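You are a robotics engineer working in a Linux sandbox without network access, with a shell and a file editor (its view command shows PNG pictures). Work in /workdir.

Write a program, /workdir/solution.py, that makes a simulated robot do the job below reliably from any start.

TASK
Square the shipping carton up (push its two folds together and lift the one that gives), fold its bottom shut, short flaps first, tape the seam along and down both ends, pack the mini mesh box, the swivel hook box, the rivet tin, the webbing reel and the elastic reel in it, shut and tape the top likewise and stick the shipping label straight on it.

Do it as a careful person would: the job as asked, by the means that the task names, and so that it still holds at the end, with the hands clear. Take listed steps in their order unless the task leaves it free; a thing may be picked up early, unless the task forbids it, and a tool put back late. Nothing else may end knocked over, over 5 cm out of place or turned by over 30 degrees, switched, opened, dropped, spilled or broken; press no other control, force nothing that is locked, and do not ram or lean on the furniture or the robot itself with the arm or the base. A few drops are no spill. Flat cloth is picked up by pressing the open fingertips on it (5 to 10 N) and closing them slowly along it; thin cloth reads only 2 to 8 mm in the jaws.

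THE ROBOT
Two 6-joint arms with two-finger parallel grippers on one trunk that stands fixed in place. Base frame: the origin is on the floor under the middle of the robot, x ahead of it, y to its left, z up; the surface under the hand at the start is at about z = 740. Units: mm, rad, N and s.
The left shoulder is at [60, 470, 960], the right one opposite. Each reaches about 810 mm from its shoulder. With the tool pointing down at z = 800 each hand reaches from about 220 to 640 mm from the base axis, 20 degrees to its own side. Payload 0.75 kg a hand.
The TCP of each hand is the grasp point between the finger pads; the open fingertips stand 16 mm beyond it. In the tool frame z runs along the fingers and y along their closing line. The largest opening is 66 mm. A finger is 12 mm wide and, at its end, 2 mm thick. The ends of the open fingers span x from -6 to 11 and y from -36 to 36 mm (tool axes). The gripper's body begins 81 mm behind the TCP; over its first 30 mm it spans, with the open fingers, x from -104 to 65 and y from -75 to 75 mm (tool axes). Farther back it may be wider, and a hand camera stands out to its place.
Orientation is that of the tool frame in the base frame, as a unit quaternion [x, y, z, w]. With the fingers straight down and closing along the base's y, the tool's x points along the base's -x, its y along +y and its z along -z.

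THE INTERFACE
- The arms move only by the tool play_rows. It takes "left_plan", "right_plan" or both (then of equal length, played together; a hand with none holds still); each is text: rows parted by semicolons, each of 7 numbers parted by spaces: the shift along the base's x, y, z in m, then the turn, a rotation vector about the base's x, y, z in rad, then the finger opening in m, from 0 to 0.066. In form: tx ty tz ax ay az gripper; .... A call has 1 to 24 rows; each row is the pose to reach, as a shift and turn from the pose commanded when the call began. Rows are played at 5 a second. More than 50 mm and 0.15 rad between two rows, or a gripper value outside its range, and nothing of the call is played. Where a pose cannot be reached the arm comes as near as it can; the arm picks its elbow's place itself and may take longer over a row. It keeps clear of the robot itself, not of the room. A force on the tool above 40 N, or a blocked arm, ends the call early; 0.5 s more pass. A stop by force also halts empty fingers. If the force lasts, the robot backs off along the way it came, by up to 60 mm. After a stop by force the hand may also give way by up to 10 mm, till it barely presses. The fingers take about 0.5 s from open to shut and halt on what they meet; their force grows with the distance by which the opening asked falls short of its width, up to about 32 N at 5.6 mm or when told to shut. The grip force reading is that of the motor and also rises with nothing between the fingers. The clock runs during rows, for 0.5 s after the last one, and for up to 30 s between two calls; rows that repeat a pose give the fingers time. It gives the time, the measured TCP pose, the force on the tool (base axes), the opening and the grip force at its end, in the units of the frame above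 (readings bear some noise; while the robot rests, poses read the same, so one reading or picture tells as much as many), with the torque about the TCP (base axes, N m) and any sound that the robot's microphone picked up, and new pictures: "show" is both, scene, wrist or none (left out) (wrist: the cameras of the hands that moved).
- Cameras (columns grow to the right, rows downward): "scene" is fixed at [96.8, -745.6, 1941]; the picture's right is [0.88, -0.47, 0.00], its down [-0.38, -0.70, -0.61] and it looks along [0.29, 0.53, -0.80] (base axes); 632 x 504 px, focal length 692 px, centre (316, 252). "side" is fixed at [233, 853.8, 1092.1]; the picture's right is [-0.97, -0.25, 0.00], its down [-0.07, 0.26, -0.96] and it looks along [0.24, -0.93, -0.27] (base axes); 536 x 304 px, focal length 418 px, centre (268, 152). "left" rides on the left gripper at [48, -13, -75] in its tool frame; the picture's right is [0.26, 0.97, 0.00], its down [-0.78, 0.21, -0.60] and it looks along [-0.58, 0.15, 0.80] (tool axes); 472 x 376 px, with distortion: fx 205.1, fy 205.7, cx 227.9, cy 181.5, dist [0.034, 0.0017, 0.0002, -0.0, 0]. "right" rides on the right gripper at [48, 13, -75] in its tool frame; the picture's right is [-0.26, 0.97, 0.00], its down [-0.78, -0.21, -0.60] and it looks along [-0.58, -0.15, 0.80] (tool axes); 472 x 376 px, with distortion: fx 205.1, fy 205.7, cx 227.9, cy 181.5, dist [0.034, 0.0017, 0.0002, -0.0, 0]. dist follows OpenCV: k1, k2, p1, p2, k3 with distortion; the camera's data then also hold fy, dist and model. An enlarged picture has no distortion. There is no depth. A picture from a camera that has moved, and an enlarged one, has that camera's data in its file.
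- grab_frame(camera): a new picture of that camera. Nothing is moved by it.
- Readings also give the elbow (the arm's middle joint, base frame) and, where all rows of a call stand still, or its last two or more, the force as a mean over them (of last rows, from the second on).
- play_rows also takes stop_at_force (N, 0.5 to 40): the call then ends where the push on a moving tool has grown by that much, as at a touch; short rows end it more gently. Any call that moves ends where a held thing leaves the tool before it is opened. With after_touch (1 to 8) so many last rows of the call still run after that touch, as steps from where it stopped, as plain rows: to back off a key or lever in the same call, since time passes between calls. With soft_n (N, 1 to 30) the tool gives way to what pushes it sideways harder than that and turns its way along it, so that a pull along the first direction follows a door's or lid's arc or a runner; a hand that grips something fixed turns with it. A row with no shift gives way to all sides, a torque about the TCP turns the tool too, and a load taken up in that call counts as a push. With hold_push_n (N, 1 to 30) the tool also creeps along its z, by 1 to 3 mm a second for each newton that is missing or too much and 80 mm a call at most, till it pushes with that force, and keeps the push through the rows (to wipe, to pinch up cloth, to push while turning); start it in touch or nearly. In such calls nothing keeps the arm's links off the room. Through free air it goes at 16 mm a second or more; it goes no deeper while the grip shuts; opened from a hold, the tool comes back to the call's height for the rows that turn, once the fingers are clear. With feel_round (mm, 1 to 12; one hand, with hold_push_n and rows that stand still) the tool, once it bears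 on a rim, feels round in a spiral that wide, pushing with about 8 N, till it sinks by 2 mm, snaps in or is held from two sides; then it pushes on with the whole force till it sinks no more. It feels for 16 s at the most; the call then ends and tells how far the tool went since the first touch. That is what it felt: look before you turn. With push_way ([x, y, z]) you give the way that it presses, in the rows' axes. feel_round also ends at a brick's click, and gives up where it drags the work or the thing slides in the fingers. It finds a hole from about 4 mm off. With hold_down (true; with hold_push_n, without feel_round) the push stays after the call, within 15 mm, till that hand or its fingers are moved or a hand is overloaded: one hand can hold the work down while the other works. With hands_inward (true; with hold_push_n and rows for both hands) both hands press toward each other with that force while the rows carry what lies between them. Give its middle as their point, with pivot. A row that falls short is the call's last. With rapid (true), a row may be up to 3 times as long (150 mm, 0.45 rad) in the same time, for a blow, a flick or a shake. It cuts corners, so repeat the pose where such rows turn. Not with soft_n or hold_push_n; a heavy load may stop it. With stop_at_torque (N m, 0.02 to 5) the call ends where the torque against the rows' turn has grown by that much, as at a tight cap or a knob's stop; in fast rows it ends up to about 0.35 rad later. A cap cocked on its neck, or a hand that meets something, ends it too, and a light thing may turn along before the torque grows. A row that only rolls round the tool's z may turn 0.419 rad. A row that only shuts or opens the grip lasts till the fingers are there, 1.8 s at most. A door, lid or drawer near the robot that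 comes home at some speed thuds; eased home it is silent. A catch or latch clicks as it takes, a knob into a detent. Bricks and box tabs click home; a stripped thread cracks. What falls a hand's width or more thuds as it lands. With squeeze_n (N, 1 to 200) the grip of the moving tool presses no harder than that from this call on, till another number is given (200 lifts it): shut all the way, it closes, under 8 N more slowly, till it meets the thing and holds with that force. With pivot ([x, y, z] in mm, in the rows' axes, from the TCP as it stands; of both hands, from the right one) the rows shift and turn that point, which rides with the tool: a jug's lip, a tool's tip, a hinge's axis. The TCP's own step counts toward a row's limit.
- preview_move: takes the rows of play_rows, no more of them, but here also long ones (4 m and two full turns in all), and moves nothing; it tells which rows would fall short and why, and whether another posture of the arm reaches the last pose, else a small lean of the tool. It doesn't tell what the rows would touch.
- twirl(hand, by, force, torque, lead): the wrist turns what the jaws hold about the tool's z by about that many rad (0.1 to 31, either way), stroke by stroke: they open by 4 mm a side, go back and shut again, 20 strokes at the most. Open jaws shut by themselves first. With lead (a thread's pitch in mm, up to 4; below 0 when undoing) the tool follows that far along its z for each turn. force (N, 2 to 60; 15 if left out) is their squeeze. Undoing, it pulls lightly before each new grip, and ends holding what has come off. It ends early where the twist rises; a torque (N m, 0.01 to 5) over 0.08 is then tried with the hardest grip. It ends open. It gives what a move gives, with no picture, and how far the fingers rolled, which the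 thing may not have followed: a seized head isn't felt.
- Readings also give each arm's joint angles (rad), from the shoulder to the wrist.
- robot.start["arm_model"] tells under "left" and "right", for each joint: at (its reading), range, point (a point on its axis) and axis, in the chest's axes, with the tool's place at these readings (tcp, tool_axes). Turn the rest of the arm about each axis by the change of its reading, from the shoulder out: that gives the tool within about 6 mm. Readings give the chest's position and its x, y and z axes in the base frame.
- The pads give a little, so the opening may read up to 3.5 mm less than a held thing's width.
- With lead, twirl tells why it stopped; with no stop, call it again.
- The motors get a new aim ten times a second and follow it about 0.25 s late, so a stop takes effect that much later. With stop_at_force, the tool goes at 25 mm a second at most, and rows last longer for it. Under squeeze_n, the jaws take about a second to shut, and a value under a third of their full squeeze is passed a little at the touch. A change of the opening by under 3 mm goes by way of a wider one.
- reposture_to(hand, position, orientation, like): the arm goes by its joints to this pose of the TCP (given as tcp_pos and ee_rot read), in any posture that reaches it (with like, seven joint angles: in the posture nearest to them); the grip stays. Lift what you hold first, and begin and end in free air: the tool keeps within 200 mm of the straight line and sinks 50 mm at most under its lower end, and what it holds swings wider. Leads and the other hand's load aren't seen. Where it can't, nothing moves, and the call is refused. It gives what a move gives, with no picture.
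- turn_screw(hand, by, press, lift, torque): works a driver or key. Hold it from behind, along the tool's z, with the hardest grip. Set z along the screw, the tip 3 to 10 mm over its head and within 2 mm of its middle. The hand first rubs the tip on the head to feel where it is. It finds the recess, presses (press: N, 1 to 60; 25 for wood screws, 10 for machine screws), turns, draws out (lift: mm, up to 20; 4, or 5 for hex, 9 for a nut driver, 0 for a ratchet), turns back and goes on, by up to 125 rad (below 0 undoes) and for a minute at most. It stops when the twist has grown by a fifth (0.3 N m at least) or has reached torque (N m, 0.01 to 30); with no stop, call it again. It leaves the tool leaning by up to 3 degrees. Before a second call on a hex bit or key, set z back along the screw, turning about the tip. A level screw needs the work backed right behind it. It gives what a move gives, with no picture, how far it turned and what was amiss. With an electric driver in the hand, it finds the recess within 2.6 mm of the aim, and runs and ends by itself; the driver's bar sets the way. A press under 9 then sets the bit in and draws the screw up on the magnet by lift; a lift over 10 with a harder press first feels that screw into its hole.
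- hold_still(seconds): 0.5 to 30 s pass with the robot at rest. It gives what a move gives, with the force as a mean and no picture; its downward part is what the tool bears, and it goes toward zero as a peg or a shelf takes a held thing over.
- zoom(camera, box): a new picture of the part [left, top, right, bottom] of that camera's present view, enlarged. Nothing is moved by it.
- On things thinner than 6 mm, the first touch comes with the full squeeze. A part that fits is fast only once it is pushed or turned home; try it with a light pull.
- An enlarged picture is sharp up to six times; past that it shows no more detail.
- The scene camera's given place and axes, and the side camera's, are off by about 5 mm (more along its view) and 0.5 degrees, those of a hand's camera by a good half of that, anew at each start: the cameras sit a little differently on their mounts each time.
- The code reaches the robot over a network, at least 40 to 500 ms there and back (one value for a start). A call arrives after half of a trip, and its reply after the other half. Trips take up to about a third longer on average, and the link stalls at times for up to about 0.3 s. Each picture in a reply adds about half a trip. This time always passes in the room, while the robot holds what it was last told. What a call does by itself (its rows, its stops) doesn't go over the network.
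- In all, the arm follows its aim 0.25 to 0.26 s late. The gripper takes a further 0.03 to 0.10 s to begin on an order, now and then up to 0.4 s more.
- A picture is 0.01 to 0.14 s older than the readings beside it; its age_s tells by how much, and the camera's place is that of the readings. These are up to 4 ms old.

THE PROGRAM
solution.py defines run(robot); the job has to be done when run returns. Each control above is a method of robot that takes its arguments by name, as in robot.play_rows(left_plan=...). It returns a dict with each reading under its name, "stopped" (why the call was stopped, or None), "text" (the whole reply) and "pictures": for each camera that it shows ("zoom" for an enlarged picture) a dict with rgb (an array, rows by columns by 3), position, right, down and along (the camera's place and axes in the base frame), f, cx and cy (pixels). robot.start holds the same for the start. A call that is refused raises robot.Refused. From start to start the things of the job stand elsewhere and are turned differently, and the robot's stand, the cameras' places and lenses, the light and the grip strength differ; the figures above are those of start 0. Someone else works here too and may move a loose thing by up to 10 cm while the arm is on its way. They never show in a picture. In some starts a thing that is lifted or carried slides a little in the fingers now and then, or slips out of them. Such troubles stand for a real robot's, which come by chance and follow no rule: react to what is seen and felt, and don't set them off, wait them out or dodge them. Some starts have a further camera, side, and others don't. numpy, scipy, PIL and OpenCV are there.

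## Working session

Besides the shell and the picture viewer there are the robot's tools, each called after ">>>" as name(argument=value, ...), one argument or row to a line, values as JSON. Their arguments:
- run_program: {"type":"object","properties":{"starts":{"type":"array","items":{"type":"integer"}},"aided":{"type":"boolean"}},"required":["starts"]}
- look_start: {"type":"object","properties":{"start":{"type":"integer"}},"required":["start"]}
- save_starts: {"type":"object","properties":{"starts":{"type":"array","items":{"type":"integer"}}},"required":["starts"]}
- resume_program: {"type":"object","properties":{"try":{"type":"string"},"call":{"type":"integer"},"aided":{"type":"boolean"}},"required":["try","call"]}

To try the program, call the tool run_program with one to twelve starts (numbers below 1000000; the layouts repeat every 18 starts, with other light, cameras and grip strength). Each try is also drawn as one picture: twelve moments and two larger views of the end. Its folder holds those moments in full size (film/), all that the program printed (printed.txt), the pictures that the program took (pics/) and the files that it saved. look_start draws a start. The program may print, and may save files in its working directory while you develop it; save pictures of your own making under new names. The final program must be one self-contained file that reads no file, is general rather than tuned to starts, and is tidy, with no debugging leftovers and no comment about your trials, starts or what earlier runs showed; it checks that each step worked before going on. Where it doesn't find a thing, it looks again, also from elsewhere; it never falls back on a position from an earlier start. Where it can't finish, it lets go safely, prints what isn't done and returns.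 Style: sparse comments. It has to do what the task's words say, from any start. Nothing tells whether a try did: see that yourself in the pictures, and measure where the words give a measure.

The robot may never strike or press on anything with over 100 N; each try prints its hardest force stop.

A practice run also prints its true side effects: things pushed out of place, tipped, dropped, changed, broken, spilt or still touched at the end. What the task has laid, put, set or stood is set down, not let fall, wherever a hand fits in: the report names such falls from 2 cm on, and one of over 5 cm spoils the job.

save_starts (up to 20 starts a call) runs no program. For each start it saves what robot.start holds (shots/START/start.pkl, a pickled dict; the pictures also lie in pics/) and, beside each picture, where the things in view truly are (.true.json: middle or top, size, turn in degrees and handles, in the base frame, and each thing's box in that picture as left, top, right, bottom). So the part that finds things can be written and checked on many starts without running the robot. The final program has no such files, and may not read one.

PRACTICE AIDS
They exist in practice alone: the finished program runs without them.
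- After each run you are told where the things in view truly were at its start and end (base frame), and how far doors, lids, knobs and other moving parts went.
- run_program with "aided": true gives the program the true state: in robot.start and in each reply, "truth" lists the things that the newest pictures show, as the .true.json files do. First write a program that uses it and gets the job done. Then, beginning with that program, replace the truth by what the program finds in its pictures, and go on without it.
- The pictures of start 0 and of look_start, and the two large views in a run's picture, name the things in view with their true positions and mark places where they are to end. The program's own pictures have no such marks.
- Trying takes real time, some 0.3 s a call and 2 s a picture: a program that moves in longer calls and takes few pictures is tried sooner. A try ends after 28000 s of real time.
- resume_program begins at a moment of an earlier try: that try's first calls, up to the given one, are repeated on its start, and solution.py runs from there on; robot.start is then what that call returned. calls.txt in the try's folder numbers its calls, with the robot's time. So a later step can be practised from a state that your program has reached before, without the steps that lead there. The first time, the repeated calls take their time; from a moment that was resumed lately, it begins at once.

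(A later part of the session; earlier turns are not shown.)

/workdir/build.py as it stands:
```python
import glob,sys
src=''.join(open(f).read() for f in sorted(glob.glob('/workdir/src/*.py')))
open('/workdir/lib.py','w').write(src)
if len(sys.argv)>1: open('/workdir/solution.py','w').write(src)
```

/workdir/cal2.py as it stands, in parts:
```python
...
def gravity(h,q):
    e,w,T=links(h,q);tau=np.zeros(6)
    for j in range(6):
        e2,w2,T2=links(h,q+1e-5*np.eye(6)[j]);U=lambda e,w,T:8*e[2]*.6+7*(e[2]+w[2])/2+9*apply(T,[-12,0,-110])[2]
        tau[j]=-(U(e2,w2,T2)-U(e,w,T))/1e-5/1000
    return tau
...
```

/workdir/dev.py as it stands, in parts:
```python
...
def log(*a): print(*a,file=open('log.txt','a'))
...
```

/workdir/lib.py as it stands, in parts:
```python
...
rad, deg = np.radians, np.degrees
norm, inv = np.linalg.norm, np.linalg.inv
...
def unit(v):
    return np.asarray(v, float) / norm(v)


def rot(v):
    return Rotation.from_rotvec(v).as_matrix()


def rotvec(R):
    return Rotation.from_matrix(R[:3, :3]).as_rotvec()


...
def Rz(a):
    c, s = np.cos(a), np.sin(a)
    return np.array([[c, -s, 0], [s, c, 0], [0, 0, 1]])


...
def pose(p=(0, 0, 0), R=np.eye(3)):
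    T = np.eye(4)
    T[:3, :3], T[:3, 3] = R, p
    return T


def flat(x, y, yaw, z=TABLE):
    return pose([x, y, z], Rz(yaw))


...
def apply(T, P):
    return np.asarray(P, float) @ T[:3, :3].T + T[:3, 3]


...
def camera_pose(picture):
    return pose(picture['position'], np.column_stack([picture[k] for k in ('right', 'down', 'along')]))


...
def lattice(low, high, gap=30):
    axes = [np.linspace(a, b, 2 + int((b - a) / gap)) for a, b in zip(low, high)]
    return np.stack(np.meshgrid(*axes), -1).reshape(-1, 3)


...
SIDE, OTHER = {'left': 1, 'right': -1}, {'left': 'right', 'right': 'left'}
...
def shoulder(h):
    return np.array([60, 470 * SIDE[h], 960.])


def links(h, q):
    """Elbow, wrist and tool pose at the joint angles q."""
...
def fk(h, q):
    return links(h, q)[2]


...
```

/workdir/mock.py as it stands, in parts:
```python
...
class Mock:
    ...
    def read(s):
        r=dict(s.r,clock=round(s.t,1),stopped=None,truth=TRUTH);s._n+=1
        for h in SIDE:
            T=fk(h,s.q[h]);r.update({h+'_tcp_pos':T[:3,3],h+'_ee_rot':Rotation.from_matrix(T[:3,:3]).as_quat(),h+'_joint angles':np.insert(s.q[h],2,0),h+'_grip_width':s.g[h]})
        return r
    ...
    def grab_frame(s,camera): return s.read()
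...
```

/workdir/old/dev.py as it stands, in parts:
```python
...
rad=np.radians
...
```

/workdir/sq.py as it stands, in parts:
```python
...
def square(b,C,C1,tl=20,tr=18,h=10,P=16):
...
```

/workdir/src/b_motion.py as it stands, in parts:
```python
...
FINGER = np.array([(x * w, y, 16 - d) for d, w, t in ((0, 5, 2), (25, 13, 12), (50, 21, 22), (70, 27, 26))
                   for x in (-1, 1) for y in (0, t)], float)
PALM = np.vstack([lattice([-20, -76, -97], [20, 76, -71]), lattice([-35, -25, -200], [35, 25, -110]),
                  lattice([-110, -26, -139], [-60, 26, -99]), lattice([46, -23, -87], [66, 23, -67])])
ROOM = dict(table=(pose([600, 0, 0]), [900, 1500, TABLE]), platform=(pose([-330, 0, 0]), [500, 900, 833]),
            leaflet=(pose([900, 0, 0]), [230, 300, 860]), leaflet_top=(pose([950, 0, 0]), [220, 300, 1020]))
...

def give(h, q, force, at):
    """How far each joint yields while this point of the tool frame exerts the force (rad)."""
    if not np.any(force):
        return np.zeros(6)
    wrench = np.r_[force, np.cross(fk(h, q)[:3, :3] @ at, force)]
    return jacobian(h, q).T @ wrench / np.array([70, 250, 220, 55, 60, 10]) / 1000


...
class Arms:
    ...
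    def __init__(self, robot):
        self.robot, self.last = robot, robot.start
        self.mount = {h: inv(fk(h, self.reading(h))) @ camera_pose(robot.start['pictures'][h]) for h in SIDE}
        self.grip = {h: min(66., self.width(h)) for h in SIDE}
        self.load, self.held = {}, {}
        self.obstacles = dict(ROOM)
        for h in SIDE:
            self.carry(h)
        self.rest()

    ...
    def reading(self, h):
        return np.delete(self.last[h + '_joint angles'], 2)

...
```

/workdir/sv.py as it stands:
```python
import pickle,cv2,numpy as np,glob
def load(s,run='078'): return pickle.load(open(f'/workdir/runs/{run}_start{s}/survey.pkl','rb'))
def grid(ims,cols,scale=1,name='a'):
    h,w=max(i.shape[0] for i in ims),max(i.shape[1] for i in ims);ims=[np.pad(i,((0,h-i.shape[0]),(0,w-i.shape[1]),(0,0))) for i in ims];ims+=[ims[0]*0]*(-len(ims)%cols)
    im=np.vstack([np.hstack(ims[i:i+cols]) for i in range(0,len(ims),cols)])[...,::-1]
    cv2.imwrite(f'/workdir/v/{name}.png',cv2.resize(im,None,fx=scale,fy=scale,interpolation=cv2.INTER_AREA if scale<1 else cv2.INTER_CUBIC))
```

View /workdir/v/a.png

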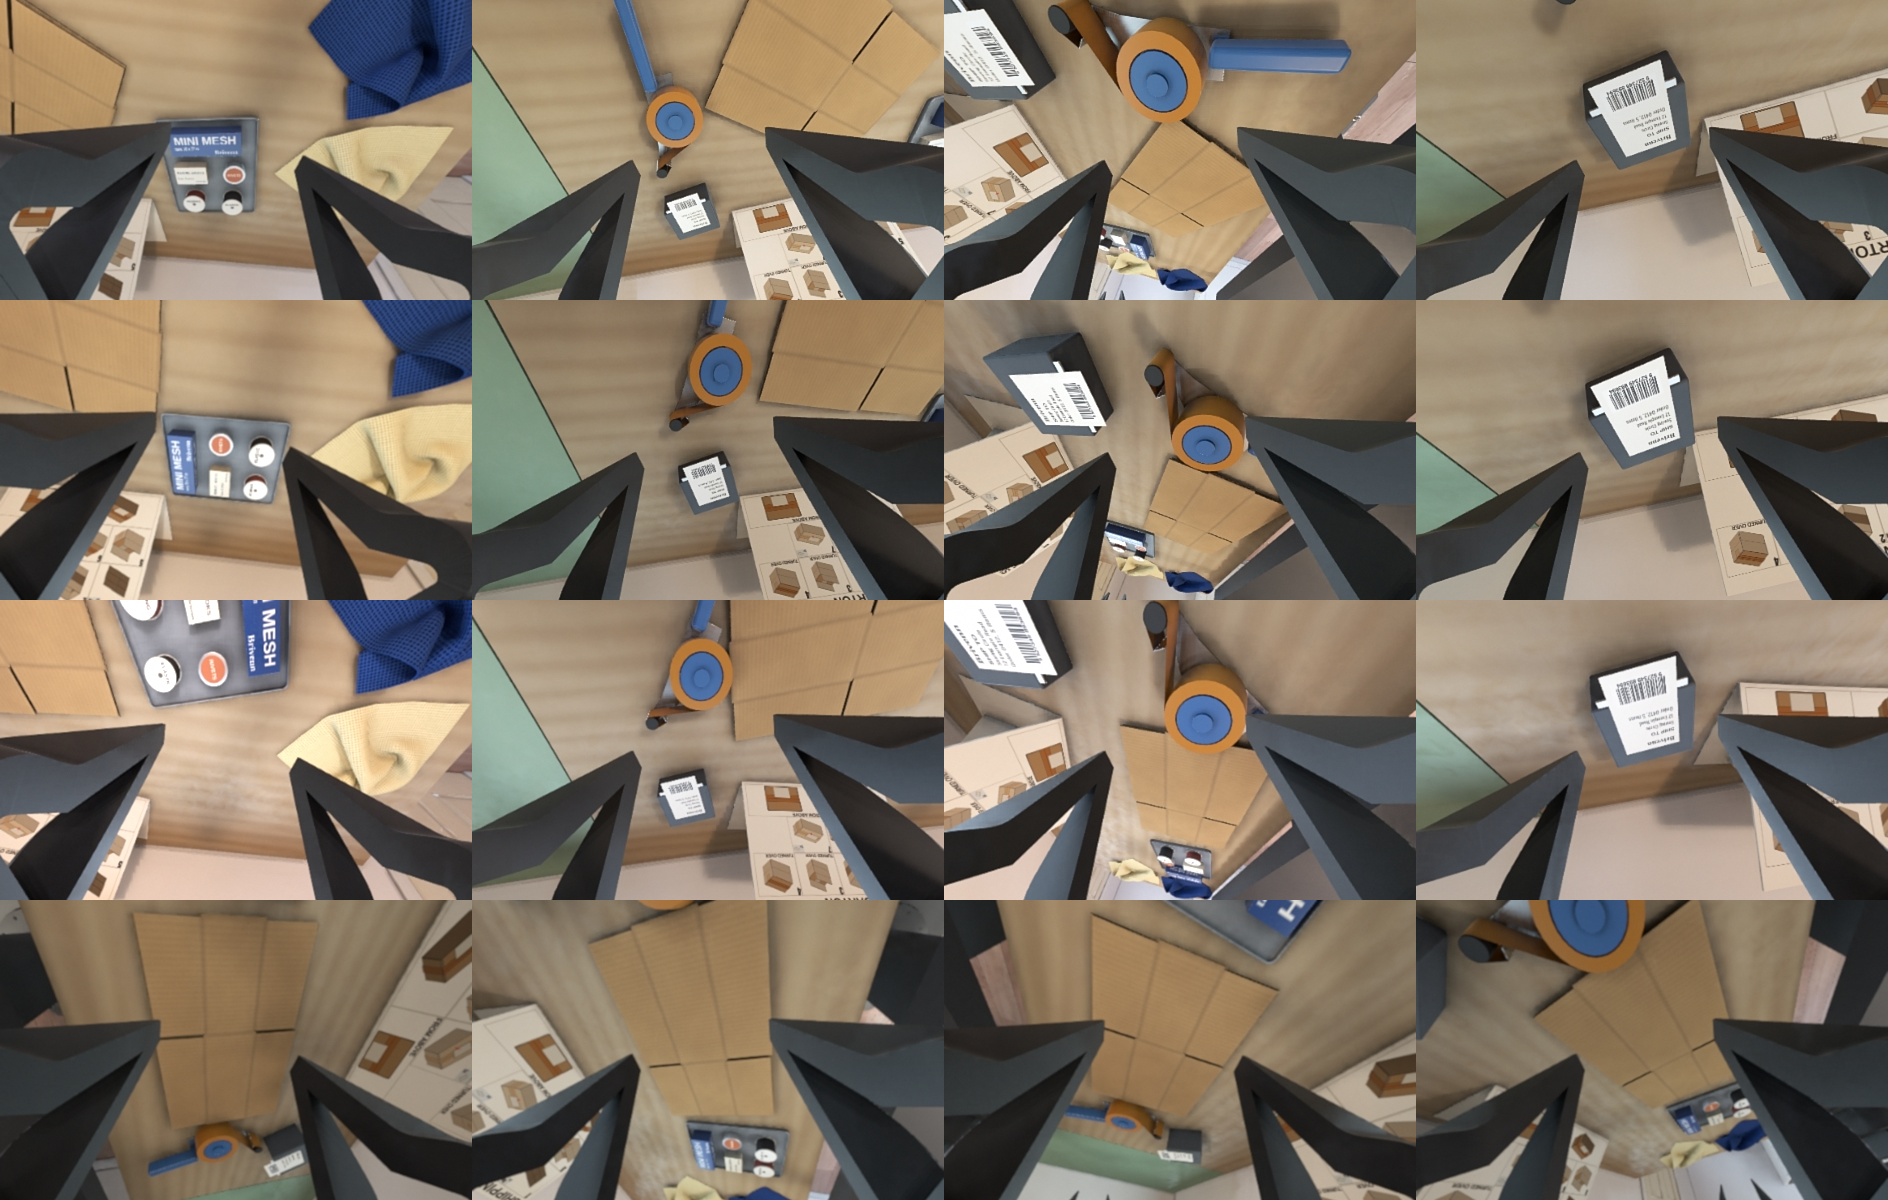

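```bash
cd /workdir; cat > src/d_sight.py <<'E'


# ---------------------------------------------------------------- sight

def sample(image, uv):
    points = uv.reshape(-1, 2).astype(np.float32)
    padded = np.pad(points, ((0, 512 - len(points) % 512), (0, 0))).reshape(-1, 512, 2)
    return cv2.remap(image, padded, None, cv2.INTER_LINEAR).reshape(-1, *image.shape[2:])[:len(points)].reshape(
        *uv.shape[:-1], *image.shape[2:])


def blur(image, sigma):
    return cv2.GaussianBlur(image, (0, 0), sigma)


def nudge(v):
    return pose(v[:3], rot(v[3:6]))


class View:
    """A picture with its edges and colours, and the part of it that the arms leave free."""

    def __init__(self, camera, picture, q=None):
        self.camera, self.q, self.pose, self.rgb = camera, q, camera_pose(picture), picture['rgb']
        self.f = np.array([picture['f'], picture.get('fy', picture['f'])])
        self.centre = np.array([picture['cx'], picture['cy']]) - .5
        self.bend = picture.get('dist', [0, 0])[:2]
        self.free = np.ones(self.rgb.shape[:2], np.uint8)
        mixed = blur(self.rgb.astype(np.float32), .7) @ np.float32([[.3, 1, 0], [.5, -1, 1], [.2, 0, -1]])
        light = np.percentile(mixed[..., 0], 75)
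        self.tones = np.dstack([np.log((mixed[..., 0] + 4) / light), mixed[..., 1:] / (mixed[..., :1] + 10)])
        scale = np.float32([1, 2, 2]) / (blur(mixed[..., 0], 12)[..., None] + .5 * light)
        self.gx, self.gy = [cv2.Sobel(mixed, -1, *d, scale=1 / 8) * scale for d in ((1, 0), (0, 1))]
        self.maps = {}

    def project(self, C, P):
        d = (P - C[:3, 3]) @ C[:3, :3]
        x = d[..., :2] / np.maximum(d[..., 2:], 1)
        r = np.minimum((x * x).sum(-1, keepdims=True), 4)
        return np.clip(x * (1 + r * (self.bend[0] + r * self.bend[1])) * self.f + self.centre, -5e3, 5e3)

    def cover(self, C, P, pad):
        P = P[(P - C[:3, 3]) @ C[:3, 2] > 5]
        if len(P):
            hull = cv2.convexHull(self.project(C, P).astype(np.int32))
            width = 2 * pad * self.f[0] / max(np.median((P - C[:3, 3]) @ C[:3, 2]), 30)
            cv2.fillConvexPoly(self.free, hull, 0)
            cv2.polylines(self.free, [hull], True, 0, int(min(width, 200)) + 3)

    def look_up(self, maps, uv, layer=0):
        high = np.array(self.free.shape[::-1]) - 1
        u, v = np.moveaxis(np.clip(uv + .5, 0, high).astype(np.int32), -1, 0)
        return maps[layer, v, u]

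    def masked(self, image):
        return np.pad((image * self.free)[1:-1, 1:-1], 1)

    def edge_maps(self, reach):
        """For eight directions, how much each pixel speaks for an edge within this many pixels."""
        if not self.maps.get(0):
            across = [norm(self.gx * np.float32(np.cos(a)) + self.gy * np.float32(np.sin(a)), axis=2)
                      for a in np.arange(8) * np.pi / 8]
            pure = [np.maximum(across[i] - .8 * across[i - 4], 0) for i in range(8)]
            self.maps[0] = [s * s / (s * s + .03 ** 2) * self.free for s in pure]
        if reach not in self.maps:
            disc = cv2.getStructuringElement(cv2.MORPH_ELLIPSE, (2 * reach - 1,) * 2)
            near = [blur(cv2.dilate(s, disc), .4 + .4 * reach) for s in self.maps[0]]
            self.maps[reach] = np.array([self.masked(s - .2 - .5 * blur(s, 12)) for s in near])
        return self.maps[reach]

    def colour_map(self, colour):
        if colour not in self.maps:
            low, high = np.float32(COLOURS[colour]).T
            miss = np.maximum(np.maximum(low - self.tones, self.tones - high), 0) / np.float32([.15, .05, .05])
            self.maps[colour] = self.masked(blur(np.exp(-.5 * (miss * miss).sum(2)), 1) - .5)[None]
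        return self.maps[colour]

    def visible(self, C, shape):
        """Which of the shape's edges none of its own panels hides."""
        rays = shape.edges.mean(1) - C[:3, 3]
        clear = rays @ C[:3, 2] > 30
        for corner, a, b in shape.panels:
            u, v, w = (rays @ inv(np.array([a, b, np.cross(a, b)]))).T
            u0, v0, w0 = (C[:3, 3] - corner) @ inv(np.array([a, b, np.cross(a, b)]))
            t = -w0 / np.where(w == 0, 1e-12, w)
            inside = np.maximum(np.abs(u0 + t * u - .5), np.abs(v0 + t * v - .5)) < .5
            clear &= ~(inside & (t > 0) & ((1 - t) * norm(rays, axis=1) > 8))
        return clear

    def measure(self, C, edges, reach):
        """For each edge, the nearest line in the picture within reach (pixels): its normal, a point and its strength."""
        ends = self.project(C, edges)
        along = ends[:, 1] - ends[:, 0]
        length = norm(along, axis=1) + 1e-6
        normal = along[:, ::-1] * [-1, 1] / length[:, None]
        offsets = np.arange(-reach - 2, reach + 2.01, .5)
        uv = (ends[:, 0, None, None] + np.linspace(.1, .9, 7)[:, None, None] * along[:, None, None]
              + offsets[:, None] * normal[:, None, None])
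        n = normal[:, None, None, None].astype(np.float32)
        profile = norm((sample(self.gx, uv) * n[..., 0] + sample(self.gy, uv) * n[..., 1]).mean(1), axis=2)
        peak = np.pad((profile[:, 1:-1] >= profile[:, 2:]) & (profile[:, 1:-1] >= profile[:, :-2]), ((0, 0), (1, 1)))
        worth = peak * profile / (profile + .08) * np.exp(-.5 * (offsets / reach) ** 2)
        best = worth.argmax(1)
        strength = (profile * peak)[np.arange(len(best)), best]
        mass = np.maximum(profile - .65 * strength[:, None], 0) * (np.abs(offsets - offsets[best, None]) < 1.6) + 1e-9
        points = ends.mean(1) + (mass @ offsets / mass.sum(1))[:, None] * normal
        free = self.look_up(self.masked(1)[None], ends).all(1) & (length > 1.5)
        return normal, points, strength, free


class Belief:
    """A Gaussian over named blocks of numbers."""

    def __init__(self):
        self.x, self.P, self.at = np.zeros(0), np.zeros((0, 0)), {}

    def __getitem__(self, name):
        return self.x[self.at[name]]

    def put(self, name, mean, spread):
        if name not in self.at:
            self.at[name] = len(self.x) + np.arange(len(spread))
            self.x, self.P = np.pad(self.x, (0, len(spread))), np.pad(self.P, (0, len(spread)))
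        i = self.at[name]
        self.x[i], self.P[i], self.P[:, i] = mean, 0, 0
        self.P[i, i] = np.square(spread) + 1e-8


class Eyes(Arms):
    """Finds things by their edges, and with them the errors of the joints' readings and of the cameras' mounts."""

    def __init__(self, robot):
        self.belief, self.base = Belief(), {}
        self.fixed = [c for c in ('scene', 'side') if c in robot.start['pictures']]
        for h in SIDE:
            self.belief.put(h + ' joints', 0, rad([.7, .7, .8, 1.8, 1.8, 1.8, 0, .12, .15, .5, .5, 0]))
            self.belief.put(h, 0, [2, 2, 3.5, *rad([.2] * 3)])
        for camera in self.fixed:
            self.belief.put(camera, 0, [4, 4, 7, *rad([.4] * 3)])
        super().__init__(robot)

    def error(self, h, q):
        offset, softness = self.belief[h + ' joints'].reshape(2, 6)
        return offset + softness * gravity(h, q)

    def expect(self, name, T, spread, extra=()):
        """Begins a thing anew, about this pose; spread: its shifts, its turns and its further numbers."""
        self.base[name] = T
        self.belief.put(name, np.r_[np.zeros(6), extra], np.r_[spread[:3], rad(spread[3:])])

    def place(self, name, v=None):
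        v = self.belief[name] if v is None else v
        return pose(self.base[name][:3, 3] + v[:3], rot(v[3:6]) @ self.base[name][:3, :3])

    def shape(self, name, v=None):
        v = self.belief[name] if v is None else v
        return SHAPES[name](*v[6:]).moved(self.place(name, v))

    def eye(self, view, jitter=np.zeros(6)):
        C = view.pose @ nudge(self.belief[view.camera] + jitter)
        if view.q is None:
            return C
        return fk(view.camera, view.q + self.error(view.camera, view.q)) @ inv(fk(view.camera, view.q)) @ C

    def view(self, camera, picture=None):
        if picture is None:
            picture = self.robot.grab_frame(camera=camera)['pictures'][camera]
        view = View(camera, picture, self.reading(camera) if camera in SIDE else None)
        C = self.eye(view)
        for h in SIDE:
            elbow, wrist, T = links(h, self.q(h))
            for s in (1, -1):
                view.cover(C, apply(T, (FINGER + Y * self.width(h) / 2) * [1, s, 1]), 3 if h == camera else 8)
            if h != camera:
                for part in PALM_PARTS:
                    view.cover(C, apply(T, part), 10)
                for a, b in itertools.pairwise([shoulder(h) - 100 * Z, shoulder(h), elbow, wrist]):
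                    view.cover(C, np.linspace(a, b, 9), 50)
        return view

    def rate(self, name, views, v, moves, step):
        """How well the thing fits the views after each of these moves on the table (x, y, turn)."""
        shape, middle = self.shape(name, v), self.place(name, v)[:3, 3]
        turns = Rotation.from_rotvec(moves[:, 2:] * Z).as_matrix().astype(np.float32)
        total = np.zeros(len(moves))
        for view in views:
            C = self.eye(view)
            edges = shape.edges[view.visible(C, shape)][::1 + (step > 8)]
            reach = int(np.clip(.6 * step * view.f[0] / norm(middle - C[:3, 3]) + .5, 1, 8))
            for i in np.array_split(np.arange(len(moves)), len(moves) // 4000 + 1):
                def seen(P):
                    return view.project(C, (P - middle) @ turns[i].transpose(0, 2, 1) + middle + moves[i, None] * [1, 1, 0])
                a, b = seen(edges[:, 0]), seen(edges[:, 1])
                layer = np.round(np.arctan2(b[..., 0] - a[..., 0], a[..., 1] - b[..., 1]) * 8 / np.pi).astype(int) % 8
                total[i] += view.look_up(view.edge_maps(reach), (a + b) / 2, layer).sum(1) / max(len(edges), 1)
                for colour, P in shape.spots.items():
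                    total[i] += view.look_up(view.colour_map(colour), seen(P)).mean(1) / len(shape.spots)
        return total

    def search(self, name, views, span, turn):
        """The thing's numbers where it fits best, within span (mm) and turn (degrees) of where it is expected."""
        v = self.belief[name]
        radius = norm(self.shape(name).edges[..., :2] - self.place(name)[:2, 3], axis=2).mean()
        step = np.clip((span * span * max(rad(turn) * radius, 20)) ** (1 / 3) / 14, 3, 14)
        ranges = np.array([span, span, rad(turn)])
        cell = np.array([1, 1, 1 / radius]) * (ranges > 0)
        moves = np.array(list(itertools.product(*[np.linspace(-r, r, 1 + 2 * int(r / (step * c + 1e-9) + .7))
                                                  for r, c in zip(ranges, cell)])))
        while True:
            moves = moves[np.argsort(-self.rate(name, views, v, moves, step))[:int(12 * step)]]
            if step < 2.5:
                break
            step /= 2
            moves = np.unique((moves[:, None] + lattice([-1] * 3, [1] * 3, 2) * cell * step).reshape(-1, 3).round(4), axis=0)
        return np.r_[v[:2] + moves[0, :2], v[2], rotvec(Rz(moves[0, 2]) @ rot(v[3:6])), v[6:]]

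    def slopes(self, blocks, function):
        """The indices of these blocks' numbers and the function's slope along each."""
        index, x, now = np.concatenate([self.belief.at[b] for b in blocks]), self.belief.x, function()
        index, slopes = index[self.belief.P[index, index] > 2e-8], []
        for i in index:
            x[i] += 1e-5
            slopes.append((function() - now) / 1e-5)
            x[i] -= 1e-5
        return index, np.array(slopes).reshape(-1, *now.shape)

    def fit(self, names, views, starts={}, reaches=(5, 3.5, 2.5, 1.5, 1.5)):
        """Corrects the belief by the things' edges; gives for each thing the share of them that was found."""
        belief = self.belief
        for k, view in enumerate(views):
            belief.put(k, 0, np.array([.7, .7, .7, *rad([.15] * 3)]) * (view.q is not None))
        prior, firm = belief.x.copy(), inv(belief.P)
        for reach in reaches:
            shapes = {name: self.shape(name) for name in names}
            bends = {name: self.slopes([name], lambda: self.shape(name).edges.mean(1)) for name in names}
            rows = []
            for k, view in enumerate(views):
                C = self.eye(view, belief[k])
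                index, sways = self.slopes([k, view.camera] + [view.camera + ' joints'] * (view.q is not None),
                                           lambda: self.eye(view, belief[k]) @ inv(C))
                for name, shape in shapes.items():
                    guess = self.shape(name, starts[view, name]) if (view, name) in starts else shape
                    normal, points, strength, use = view.measure(C, guess.edges, reach)
                    use &= view.visible(C, guess)
                    P = shape.edges.mean(1)
                    at = view.project(C, P)
                    slope = np.stack([((view.project(C, P + e) - at) * normal).sum(1) for e in np.eye(3)], 1)
                    J = np.zeros((len(P), len(prior)))
                    J[:, index] = -np.einsum('kij,nj,ni->nk', sways[:, :3], np.c_[P, np.ones(len(P))], slope)
                    J[:, bends[name][0]] = np.einsum('kni,ni->nk', bends[name][1], slope)
                    noise = np.hypot(.5, shape.slack * norm(slope, axis=1))
                    table = np.c_[((points - at) * normal).sum(1), noise, strength, np.full(len(P), names.index(name)), J]
                    rows.append(table[use])
            rows, starts = np.vstack(rows), {}
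            (miss, noise, strength, owner), J = rows[:, :4].T, rows[:, 4:]
            trust = weight = strength ** 2 / (strength ** 2 + .025 ** 2) / (2 * noise) ** 2
            for _ in range(5):
                H = firm + J.T @ (J * weight[:, None])
                change = np.linalg.solve(H, J.T @ (weight * miss) + firm @ (prior - belief.x))
                left = np.abs(miss - J @ change)
                weight = trust / (1 + (left / np.maximum(noise, reach / 3)) ** 2)
            belief.x += change
        belief.P = inv(H)
        good = (left < 1.5 * noise) & (strength > .015)
        return {name: good[owner == i].sum() / ((owner == i).sum() + 2) for i, name in enumerate(names)}
E
cat > src/c_shapes.py <<'E'


# ---------------------------------------------------------------- what the things look like

COLOURS = dict(white=((.1, 9), (-.1, .12), (-.1, .15)), blue=((-9, 9), (-9, -.1), (-9, -.2)),
               orange=((-9, 9), (.25, 9), (.05, 9)), dark=((-9, -.5), (-.2, .15), (-.2, .15)),
               grey=((-1, .2), (-.15, .06), (-.15, .06)), card=((-.5, .5), (.18, .45), (.25, .6)))


def line(*points, gap=15):
    """The way through these points, cut into short edges."""
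    cuts = [np.linspace(a, b, 2 + int(norm(b - a) / gap)) for a, b in itertools.pairwise(np.array(points, float))]
    return np.vstack([np.stack([p[:-1], p[1:]], 1) for p in cuts])


def oblong(length, width, z, gap=15, trim=2):
    x, y = length / 2, width / 2
    return np.vstack([line([trim - x, s * y, z], [x - trim, s * y, z], gap=gap) for s in (1, -1)] +
                     [line([s * x, trim - y, z], [s * x, y - trim, z], gap=gap) for s in (1, -1)])


def circle(r, z, x=0, y=0, n=16):
    a = np.linspace(0, 2 * np.pi, n + 1)
    return line(*np.c_[x + r * 1.013 * np.cos(a), y + r * 1.013 * np.sin(a), z + 0 * a], gap=99)


class Shape:
    """Edges, panels that hide them, spots of a known colour, and how far the edges may be off (mm)."""

    def __init__(self, edges, spots={}, panels=(), slack=.6):
        self.edges, self.panels, self.slack = np.vstack(edges), panels, slack
        self.spots = {colour: np.reshape(P, (-1, 3)) for colour, P in spots.items()}

    def moved(self, T):
        return Shape([apply(T, self.edges)], {colour: apply(T, P) for colour, P in self.spots.items()},
                     [(apply(T, p), T[:3, :3] @ a, T[:3, :3] @ b) for p, a, b in self.panels], self.slack)


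def steady(shape):
    return lambda: shape


def merged(shapes):
    spots = {}
    for shape in shapes:
        for colour, P in shape.spots.items():
            spots.setdefault(colour, []).extend(P)
    return Shape([shape.edges for shape in shapes], spots)


KIT = {'mini mesh box': (0, 90), 'swivel hook box': (-45, 5), 'rivet tin': (57, 5), 'webbing reel': (-50, -82),
       'elastic reel': (50, -82)}
SHAPES = {
    'mini mesh box': steady(Shape([oblong(150, 52, 36)], dict(blue=oblong(140, 44, 36, 40).mean(1)))),
    'swivel hook box': steady(Shape([oblong(75, 48, 26)], dict(white=oblong(63, 38, 26, 25).mean(1)))),
    'rivet tin': steady(Shape([circle(26, 24)], dict(orange=circle(16, 24, n=6)[:, 0]))),
    'webbing reel': steady(Shape([circle(28, 30)], dict(white=circle(21, 30, n=8)[:, 0]))),
    'elastic reel': steady(Shape([circle(26, 42)], dict(white=circle(19, 42, n=8)[:, 0]))),
    'tray': steady(Shape([oblong(220, 270, 12, 30, 15)], dict(grey=oblong(200, 250, 4, 80).mean(1)), slack=2)),
    'label': steady(Shape([oblong(114, 76, 0)], dict(white=oblong(106, 68, 0, 30).mean(1)), slack=1)),
    'gun': steady(Shape([circle(55, 24, -108, 58, 20), circle(37.5, 24, -108, 58)],
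                        dict(blue=circle(25, 24, -108, 58, 6)[:, 0], orange=circle(46, 24, -108, 58, 8)[:, 0]))),
}
SHAPES['kit'] = steady(merged([SHAPES['tray']()] + [SHAPES[n]().moved(pose([*p, 4])) for n, p in KIT.items()]))
E
python3 - <<'E'
s=open('/workdir/src/b_motion.py').read()
s=s.replace('''PALM = np.vstack([lattice([-20, -76, -97], [20, 76, -71]), lattice([-35, -25, -200], [35, 25, -110]),
                  lattice([-110, -26, -139], [-60, 26, -99]), lattice([46, -23, -87], [66, 23, -67])])
''','''PALM_PARTS = [lattice([-20, -76, -97], [20, 76, -71]), lattice([-35, -25, -200], [35, 25, -110]),
              lattice([-110, -26, -139], [-60, 26, -99]), lattice([46, -23, -87], [66, 23, -67])]
PALM = np.vstack(PALM_PARTS)
''')
s=s.replace('''def give(h''','''def gravity(h, q):
    """How far each joint's load by the arm's weight is from a usual one (N m)."""
    elbow, wrist, T = links(h, q)
    out, hand = Rz(-SIDE[h] * q[0]) @ X, apply(T, [-12, 0, -110])
    swing = np.cross(hand - wrist, -9 * Z)
    fore = (9 * hand + 3.5 * wrist - 12.5 * elbow) @ out
    pitch = T[:3, :3] @ Rz(SIDE[h] * q[5]) @ Y
    return np.array([0, fore + 21 * (elbow - shoulder(h)) @ out - 7000, fore - 3500,
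                     -SIDE[h] * swing @ unit(wrist - elbow), swing @ pitch, 0]) / 1000


def give(h''')
open('/workdir/src/b_motion.py','w').write(s)
E
cat > vt.py <<'E'
"""offline vision helpers"""
from dev import *
from sv import *
class Fake:
    def __init__(s,start): s.start=start
def start_of(D):
    return dict(D[0]['last'],pictures=D[0]['pics'])
def at(b,o,*cams):
    b.last=o['last'];return [b.view(c,o['pics'][c]) for c in (cams or o['pics'])]
def draw(b,v,names,k=2,crop=None):
    im=cv2.resize(v.rgb,None,fx=k,fy=k,interpolation=cv2.INTER_CUBIC);m=cv2.resize(v.free,None,fx=k,fy=k)==0;im[m]=im[m]*.6+[80,0,80];C=b.eye(v)
    for n in names:
        s=b.shape(n)
        for a in v.project(C,s.edges[v.visible(C,s)]): cv2.line(im,*[tuple(((x+.5)*k*8-4).astype(int).tolist()) for x in a],(0,255,0),1,cv2.LINE_AA,3)
    return im[:crop]
def ortho(b,v,T,x0,x1,y0,y1,z,k=3,g=20):
    Xs,Ys=np.meshgrid(np.arange(x0,x1,1/k),np.arange(y1,y0,-1/k));uv=v.project(b.eye(v),apply(T,np.dstack([Xs,Ys,0*Xs+z])))
    im=cv2.remap(v.rgb,uv.astype(np.float32),None,cv2.INTER_CUBIC)
    for x in range(-600,600,g):
        for y in range(-600,600,g): cv2.circle(im,(int((x-x0)*k),int((y1-y)*k)),3 if x%100==0 and y%100==0 else 1,(0,255,0),-1)
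    return im
def truth(o,n):
    T=o['truth']
    if n=='gun': g=T['blue tape gun'];return pose([*g['centre'][:2],769],Rz(rad(g['yaw'])))@pose([141.5,-50.5,0])
    if n=='label': t=T[n];return pose(t['centre'],Rz(rad(t['yaw']+90)))
    if n=='carton': t=T[n];return flat(*t['centre'][:2],rad(t['yaw']))
    t=T[n];return flat(*t['centre'][:2],rad(t['yaw']),744)
E
cat > t.py <<'E'
from vt import *
import time
ims=[]
for s in (0,3,5,9,10,12,16,17):
    D=load(s);b=Eyes(Fake(start_of(D)));t0=time.time()
    v,=at(b,D[0],'left');b.expect('kit',flat(530,350,0),[200,200,0,0,0,90]);T=b.place('kit',b.search('kit',[v],230,180))
    b.expect('tray',T,[30,30,0,0,0,10])
    for n,p in KIT.items(): b.expect(n,T@pose([*p,4]),[30,30,0,0,0,10*('box' in n)])
    names=['tray',*KIT];q=b.fit(names,[v]);o=f'{s} {time.time()-t0:.1f}s {np.mean(list(q.values())):.2f}';ims.append(draw(b,v,names,1.5,400))
    for k in (1,2,3):
        v,=at(b,D[k]);b.expect('kit',b.place('tray'),[0]*6);d=b.place('kit',b.search('kit',[v],45,8))@inv(b.place('kit'))
        st={(v,n):np.r_[(d@b.place(n))[:3,3]-b.base[n][:3,3],rotvec(d@b.place(n)@inv(b.base[n]))] for n in names}
        q=b.fit(names,[v],st);o+=' %.2f'%np.mean(list(q.values()))
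    e=np.array([b.place(n)[:2,3]-truth(D[3],n)[:2,3] for n in KIT])
    print(o,e.mean(0),e.std(0),deg(b.belief['left joints'][:6]),b.belief['left'][:3],'%.1fs'%(time.time()-t0))
    if s in(3,): ims.append(draw(b,v,names,1.5,400))
grid(ims,3,.9)
E
python3 t.py
```

```text
Traceback (most recent call last):
  File "/workdir/t.py", line 5, in <module>
    D=load(s);b=Eyes(Fake(start_of(D)));t0=time.time()
                ~~~~^^^^^^^^^^^^^^^^^^^
  File "/workdir/lib.py", line 646, in __init__
    super().__init__(robot)
    ~~~~~~~~~~~~~~~~^^^^^^^
  File "/workdir/lib.py", line 262, in __init__
    self.mount = {h: inv(fk(h, self.reading(h))) @ camera_pose(robot.start['pictures'][h]) for h in SIDE}
                               ~~~~~~~~~~~~^^^
  File "/workdir/lib.py", line 289, in reading
    return np.delete(self.last[h + '_joint angles'], 2)
                     ~~~~~~~~~^^^^^^^^^^^^^^^^^^^^^
KeyError: 'left_joint angles'
```

```bash
cd /workdir; python3 - <<'E'
s=open('vt.py').read()
s=s.replace('''def start_of(D):
''','''S0=pickle.load(open('/workdir/shots/13/start.pkl','rb'))
M0={h:inv(pose(S0[h+'_tcp_pos'],Rotation.from_quat(S0[h+'_ee_rot']).as_matrix()))@camera_pose(S0['pictures'][h]) for h in SIDE}
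def start_of(D):
    if 'left_joint angles' not in D[0]['last']:
        last={h+'_grip_width':66 for h in SIDE}
        for k,o in enumerate(D):
            if k in(4,9): last['left_joint angles']=D[3 if k==4 else 0]['last']['left_joint angles']
            for h in SIDE:
                if h in o['pics']: last[h+'_joint angles']=np.insert(ik(h,camera_pose(o['pics'][h])@inv(M0[h])),2,0)
            o['last']=dict(last)
''')
open('vt.py','w').write(s)
E
python3 t.py
```

```text
0 1.0s 0.81 0.80 0.80 0.79 [-0.7 -4.7] [1.7 1.4] [-0.8 -0.3  0.   3.4  0.6 -0.5] [-2.5  1.  -4.6] 2.2s
3 1.0s 0.88 0.84 0.84 0.88 [-0.2  4.8] [0.3 0.4] [ 0.4  0.   0.1 -2.1 -0.4  0. ] [-3.3 -0.2 -2.5] 2.2s
5 1.0s 0.75 0.82 0.79 0.79 [ 1. -3.] [2.1 2. ] [ 0.1  0.   0.   0.7 -1.1  1.2] [1.2 1.3 2.6] 2.1s
9 1.1s 0.82 0.84 0.88 0.88 [-0.3 -0.7] [0.5 0.4] [-0.2  0.   0.2  0.8 -0.1 -1.1] [-0.7 -0.5  1.7] 2.1s
10 1.0s 0.86 0.82 0.79 0.79 [-3.1 -2. ] [0.4 0.6] [-0.  -0.1  0.   0.5  1.  -0. ] [1.9 3.6 0.7] 2.1s
12 1.0s 0.73 0.86 0.87 0.89 [ 2.7 -0.5] [0.3 0.3] [-1.   0.  -0.3  2.9  0.1 -2.5] [ 1.7 -1.3  1.8] 2.1s
16 1.0s 0.71 0.84 0.84 0.89 [-0.8 -4. ] [0.6 0.4] [-0.3 -0.  -0.   2.3 -0.1  1.2] [-0.1  0.9  7.2] 2.1s
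17 1.0s 0.79 0.87 0.84 0.88 [2.3 1.9] [0.7 0.5] [ 0.2 -0.1  0.1 -1.6 -0.4  0.7] [-0.5 -1.5 -1. ] 2.1s
```

View /workdir/v/a.png

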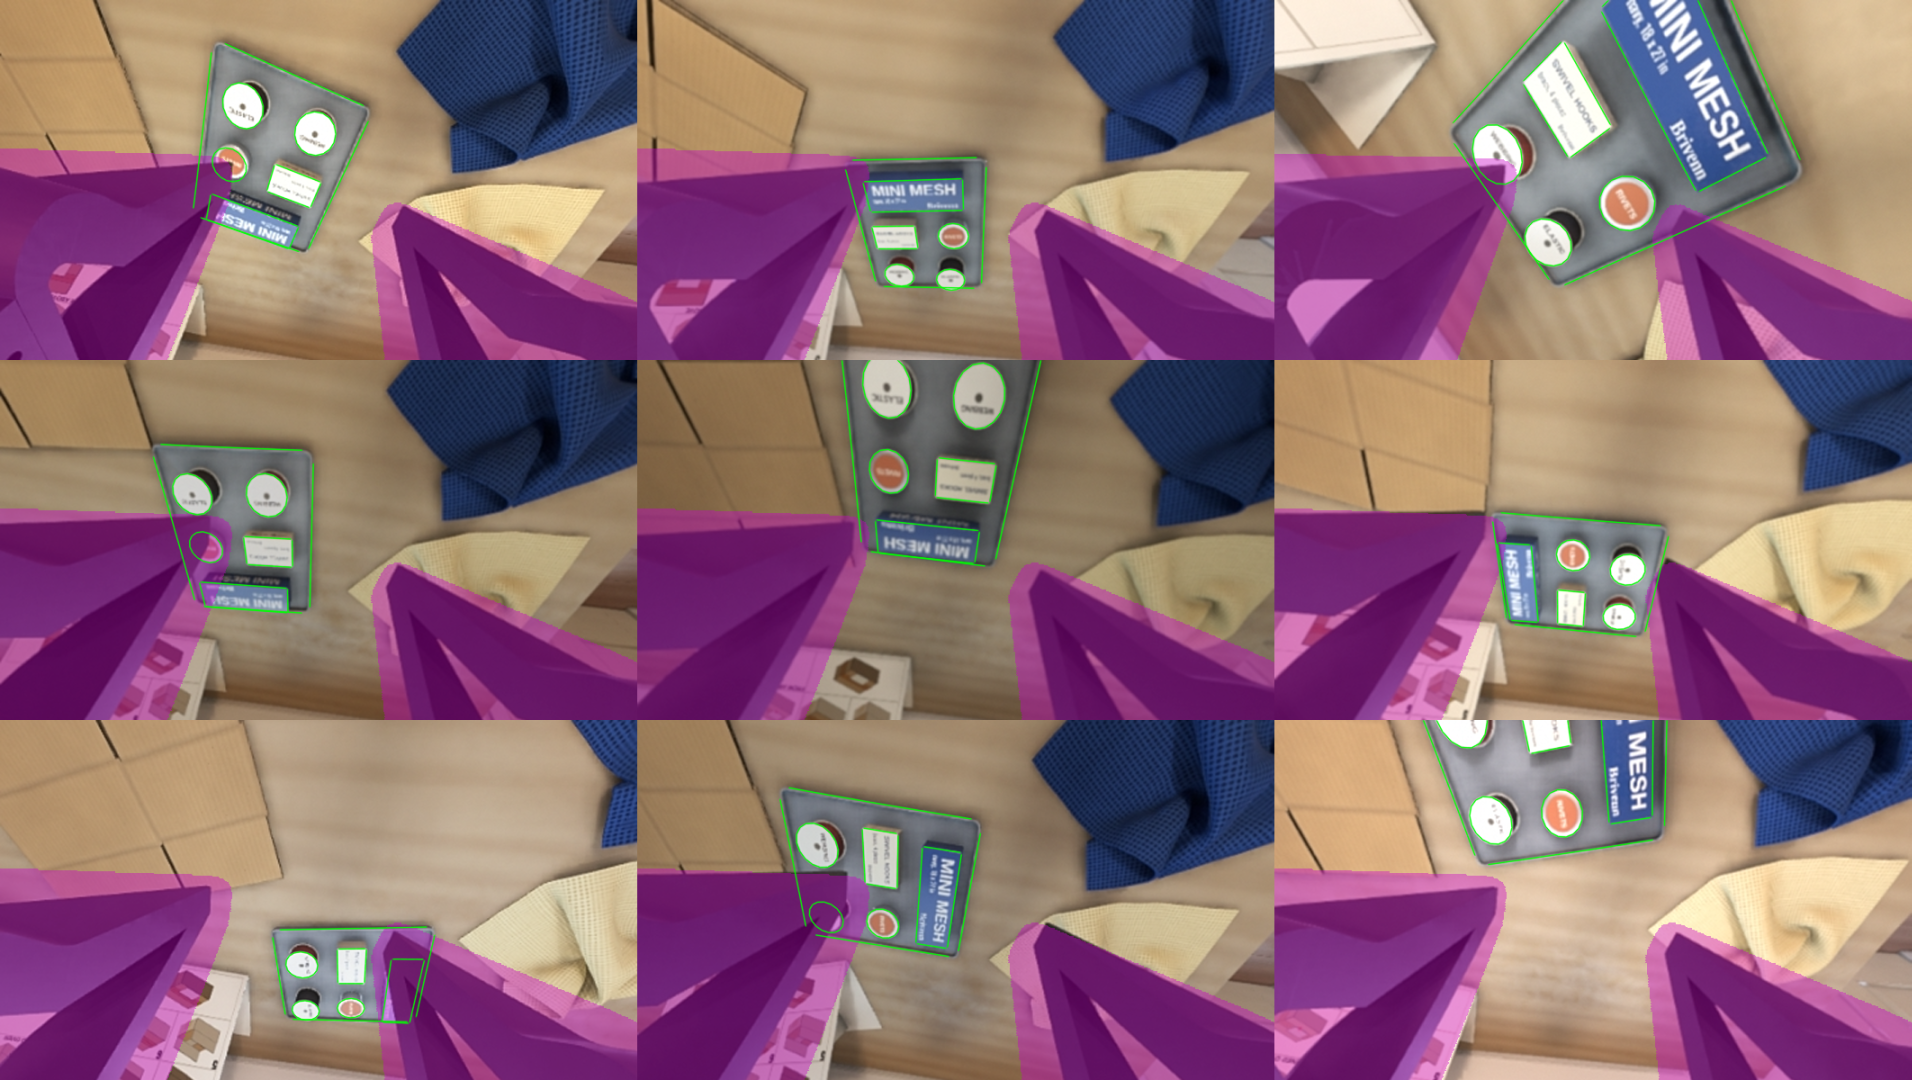

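```bash
cd /workdir; cat hand.py; cat > t.py <<'E'
from vt import *
ims=[]
for h in SIDE:
    st=[pickle.load(open(f'shots/{s}/start.pkl','rb'))['pictures'][h]['rgb'].astype(float) for s in list(range(19))+[31,34,49]]
    D=load(17);one=np.median([o['pics'][h]['rgb'] for o in D if h in o['pics']],0)
    for m in (np.mean(st,0),one):
        im=cv2.resize((255*(m[95:255,80:400]/255)**.6).astype(np.uint8),None,fx=3,fy=3,interpolation=cv2.INTER_CUBIC)
        v=View(h,S0['pictures'][h])
        for s in (1,-1):
            for p in v.project(M0[h],(FINGER[:8]+Y*33)*[1,s,1]): cv2.circle(im,tuple(((p+.5-[80,95])*3).astype(int).tolist()),3,(255,0,0),-1)
        for x in range(100,400,20):
            for y in range(100,255,20): cv2.circle(im,((x-80)*3+1,(y-95)*3+1),2 if x%100==0 and y%100==0 else 1,(0,255,0),-1)
        ims.append(im)
grid(ims,2);print(M0)
E
python3 t.py
```

```text
from lib import *
def finger(s,w):
    P=[]
    for d in np.arange(0,88,3.):
        x1=np.interp(d,[0,50,65,73,78,87],[5,21,27,27,19,19]);i=8*d/75;t=np.interp(d,[0,50,72],[1.5,22,26])
        for x in np.linspace(-x1,x1,7): P+=[(x,s*(w/2+i),16-d),(x,s*(w/2+t),16-d)]
    return np.array(P)
def box(x,y,z,s=6):
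    import itertools
    return np.array(list(itertools.product(*[np.linspace(a,b,2+int((b-a)/s)) for a,b in (x,y,z)])))
def rest(h,s=6): return np.vstack([box((-20,20),(-76,76),(-97,-71),s),box((-35,35),(-25,25),(-200,-85),2*s),box((-110,-60),(-26,26),(-139,-99),s),box((46,66),np.array([-10,10])-13*SIDE[h],(-87,-67),s)])
{'left': array([[  0.3,  -0.8,  -0.6,  48.2],
       [  1. ,   0.2,   0.2, -12.7],
       [  0. ,  -0.6,   0.8, -75. ],
       [  0. ,   0. ,   0. ,   1. ]]), 'right': array([[ -0.3,  -0.8,  -0.6,  48.4],
       [  1. ,  -0.2,  -0.2,  12.6],
       [  0. ,  -0.6,   0.8, -74.8],
       [  0. ,   0. ,   0. ,   1. ]])}
```

View /workdir/v/a.png

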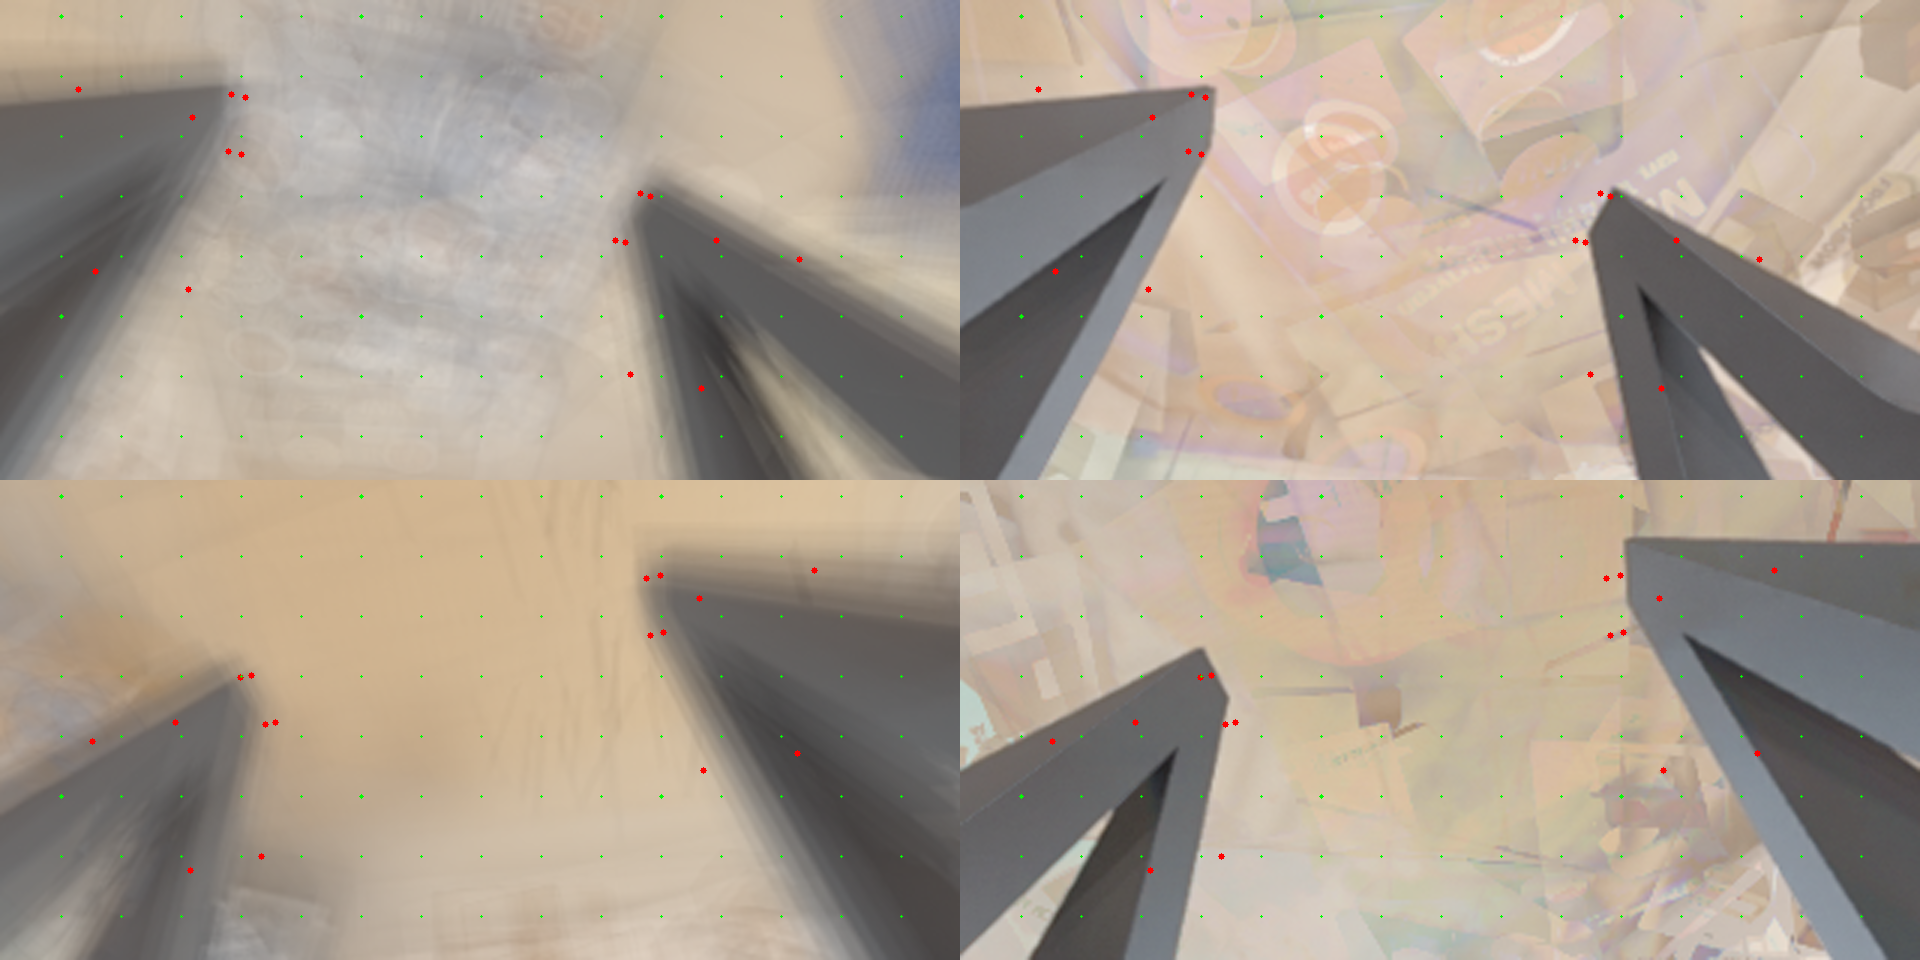

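```bash
cd /workdir; cat > t.py <<'E'
from vt import *
def fing(w,y,z,k,r,t0,t):
    L=[]
    for s in (1,-1):
        for a,b,n in (([-w+1,y,z],[w-1,y,z],3),([w+2*k,y+2*r,z-2],[w+32*k,y+32*r,z-32],6),([-w-2*k,y+t0+2*t,z-2],[-w-32*k,y+t0+32*t,z-32],6)):
            p=np.linspace(a,b,n)*[1,s,1];L.append(np.stack([p[:-1],p[1:]],1))
    return Shape(L,slack=.1)
SHAPES['fingers']=fing
mean=np.array([5.5,35,16,.33,.1,1.5,.45])
for rep in range(2):
  b=Eyes(Fake(S0));b.expect('fingers',np.eye(4),[0]*6+list(deg([1,2,2,.05,.05,1,.1])),mean);E=[];Q=[];ims=[]
  for s in list(range(19))+[31,34,49]:
    st=pickle.load(open(f'shots/{s}/start.pkl','rb'))
    for h in SIDE:
        b.belief.put(h,0,[2.5,2.5,3.5,*rad([.2]*3)]);v=View(h,st['pictures'][h]);v.pose=M0[h]
        x,P=b.belief.x.copy(),b.belief.P.copy()
        q=b.fit(['fingers'],[v],{(v,'fingers'):b.search('fingers',[v],9,0)},(8,5,3,2,1.5,1.5))['fingers'];Q.append(q);E.append(b.belief[h])
        if q<.8: ims.append(draw(b,v,['fingers'],1,260))
  mean=b.belief['fingers'][6:];E=np.array(E);print(mean.round(3).tolist(),E.mean(0),E.std(0),np.sort(Q)[:8].round(2).tolist(),np.sqrt(np.diag(b.belief.P))[b.belief.at[h]].round(2).tolist())
if ims: grid(ims[:8],4)
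E
python3 t.py
```

```text
[6.672, 34.862, 19.819, 0.247, 0.291, 2.44, 0.471] [ 0.6  1.2  0.9 -0.   0.  -0. ] [2.1 1.8 3.1 0.  0.  0. ] [0.35, 0.42, 0.42, 0.42, 0.46, 0.46, 0.46, 0.46] [0.48, 0.56, 1.01, 0.0, 0.0, 0.0]
[7.305, 34.587, 19.615, 0.218, 0.382, 2.965, 0.443] [ 0.8  0.3  1.3 -0.   0.  -0. ] [1.8 1.9 2.6 0.  0.  0. ] [0.38, 0.42, 0.46, 0.46, 0.5, 0.54, 0.54, 0.54] [0.48, 0.57, 1.03, 0.0, 0.0, 0.0]
```

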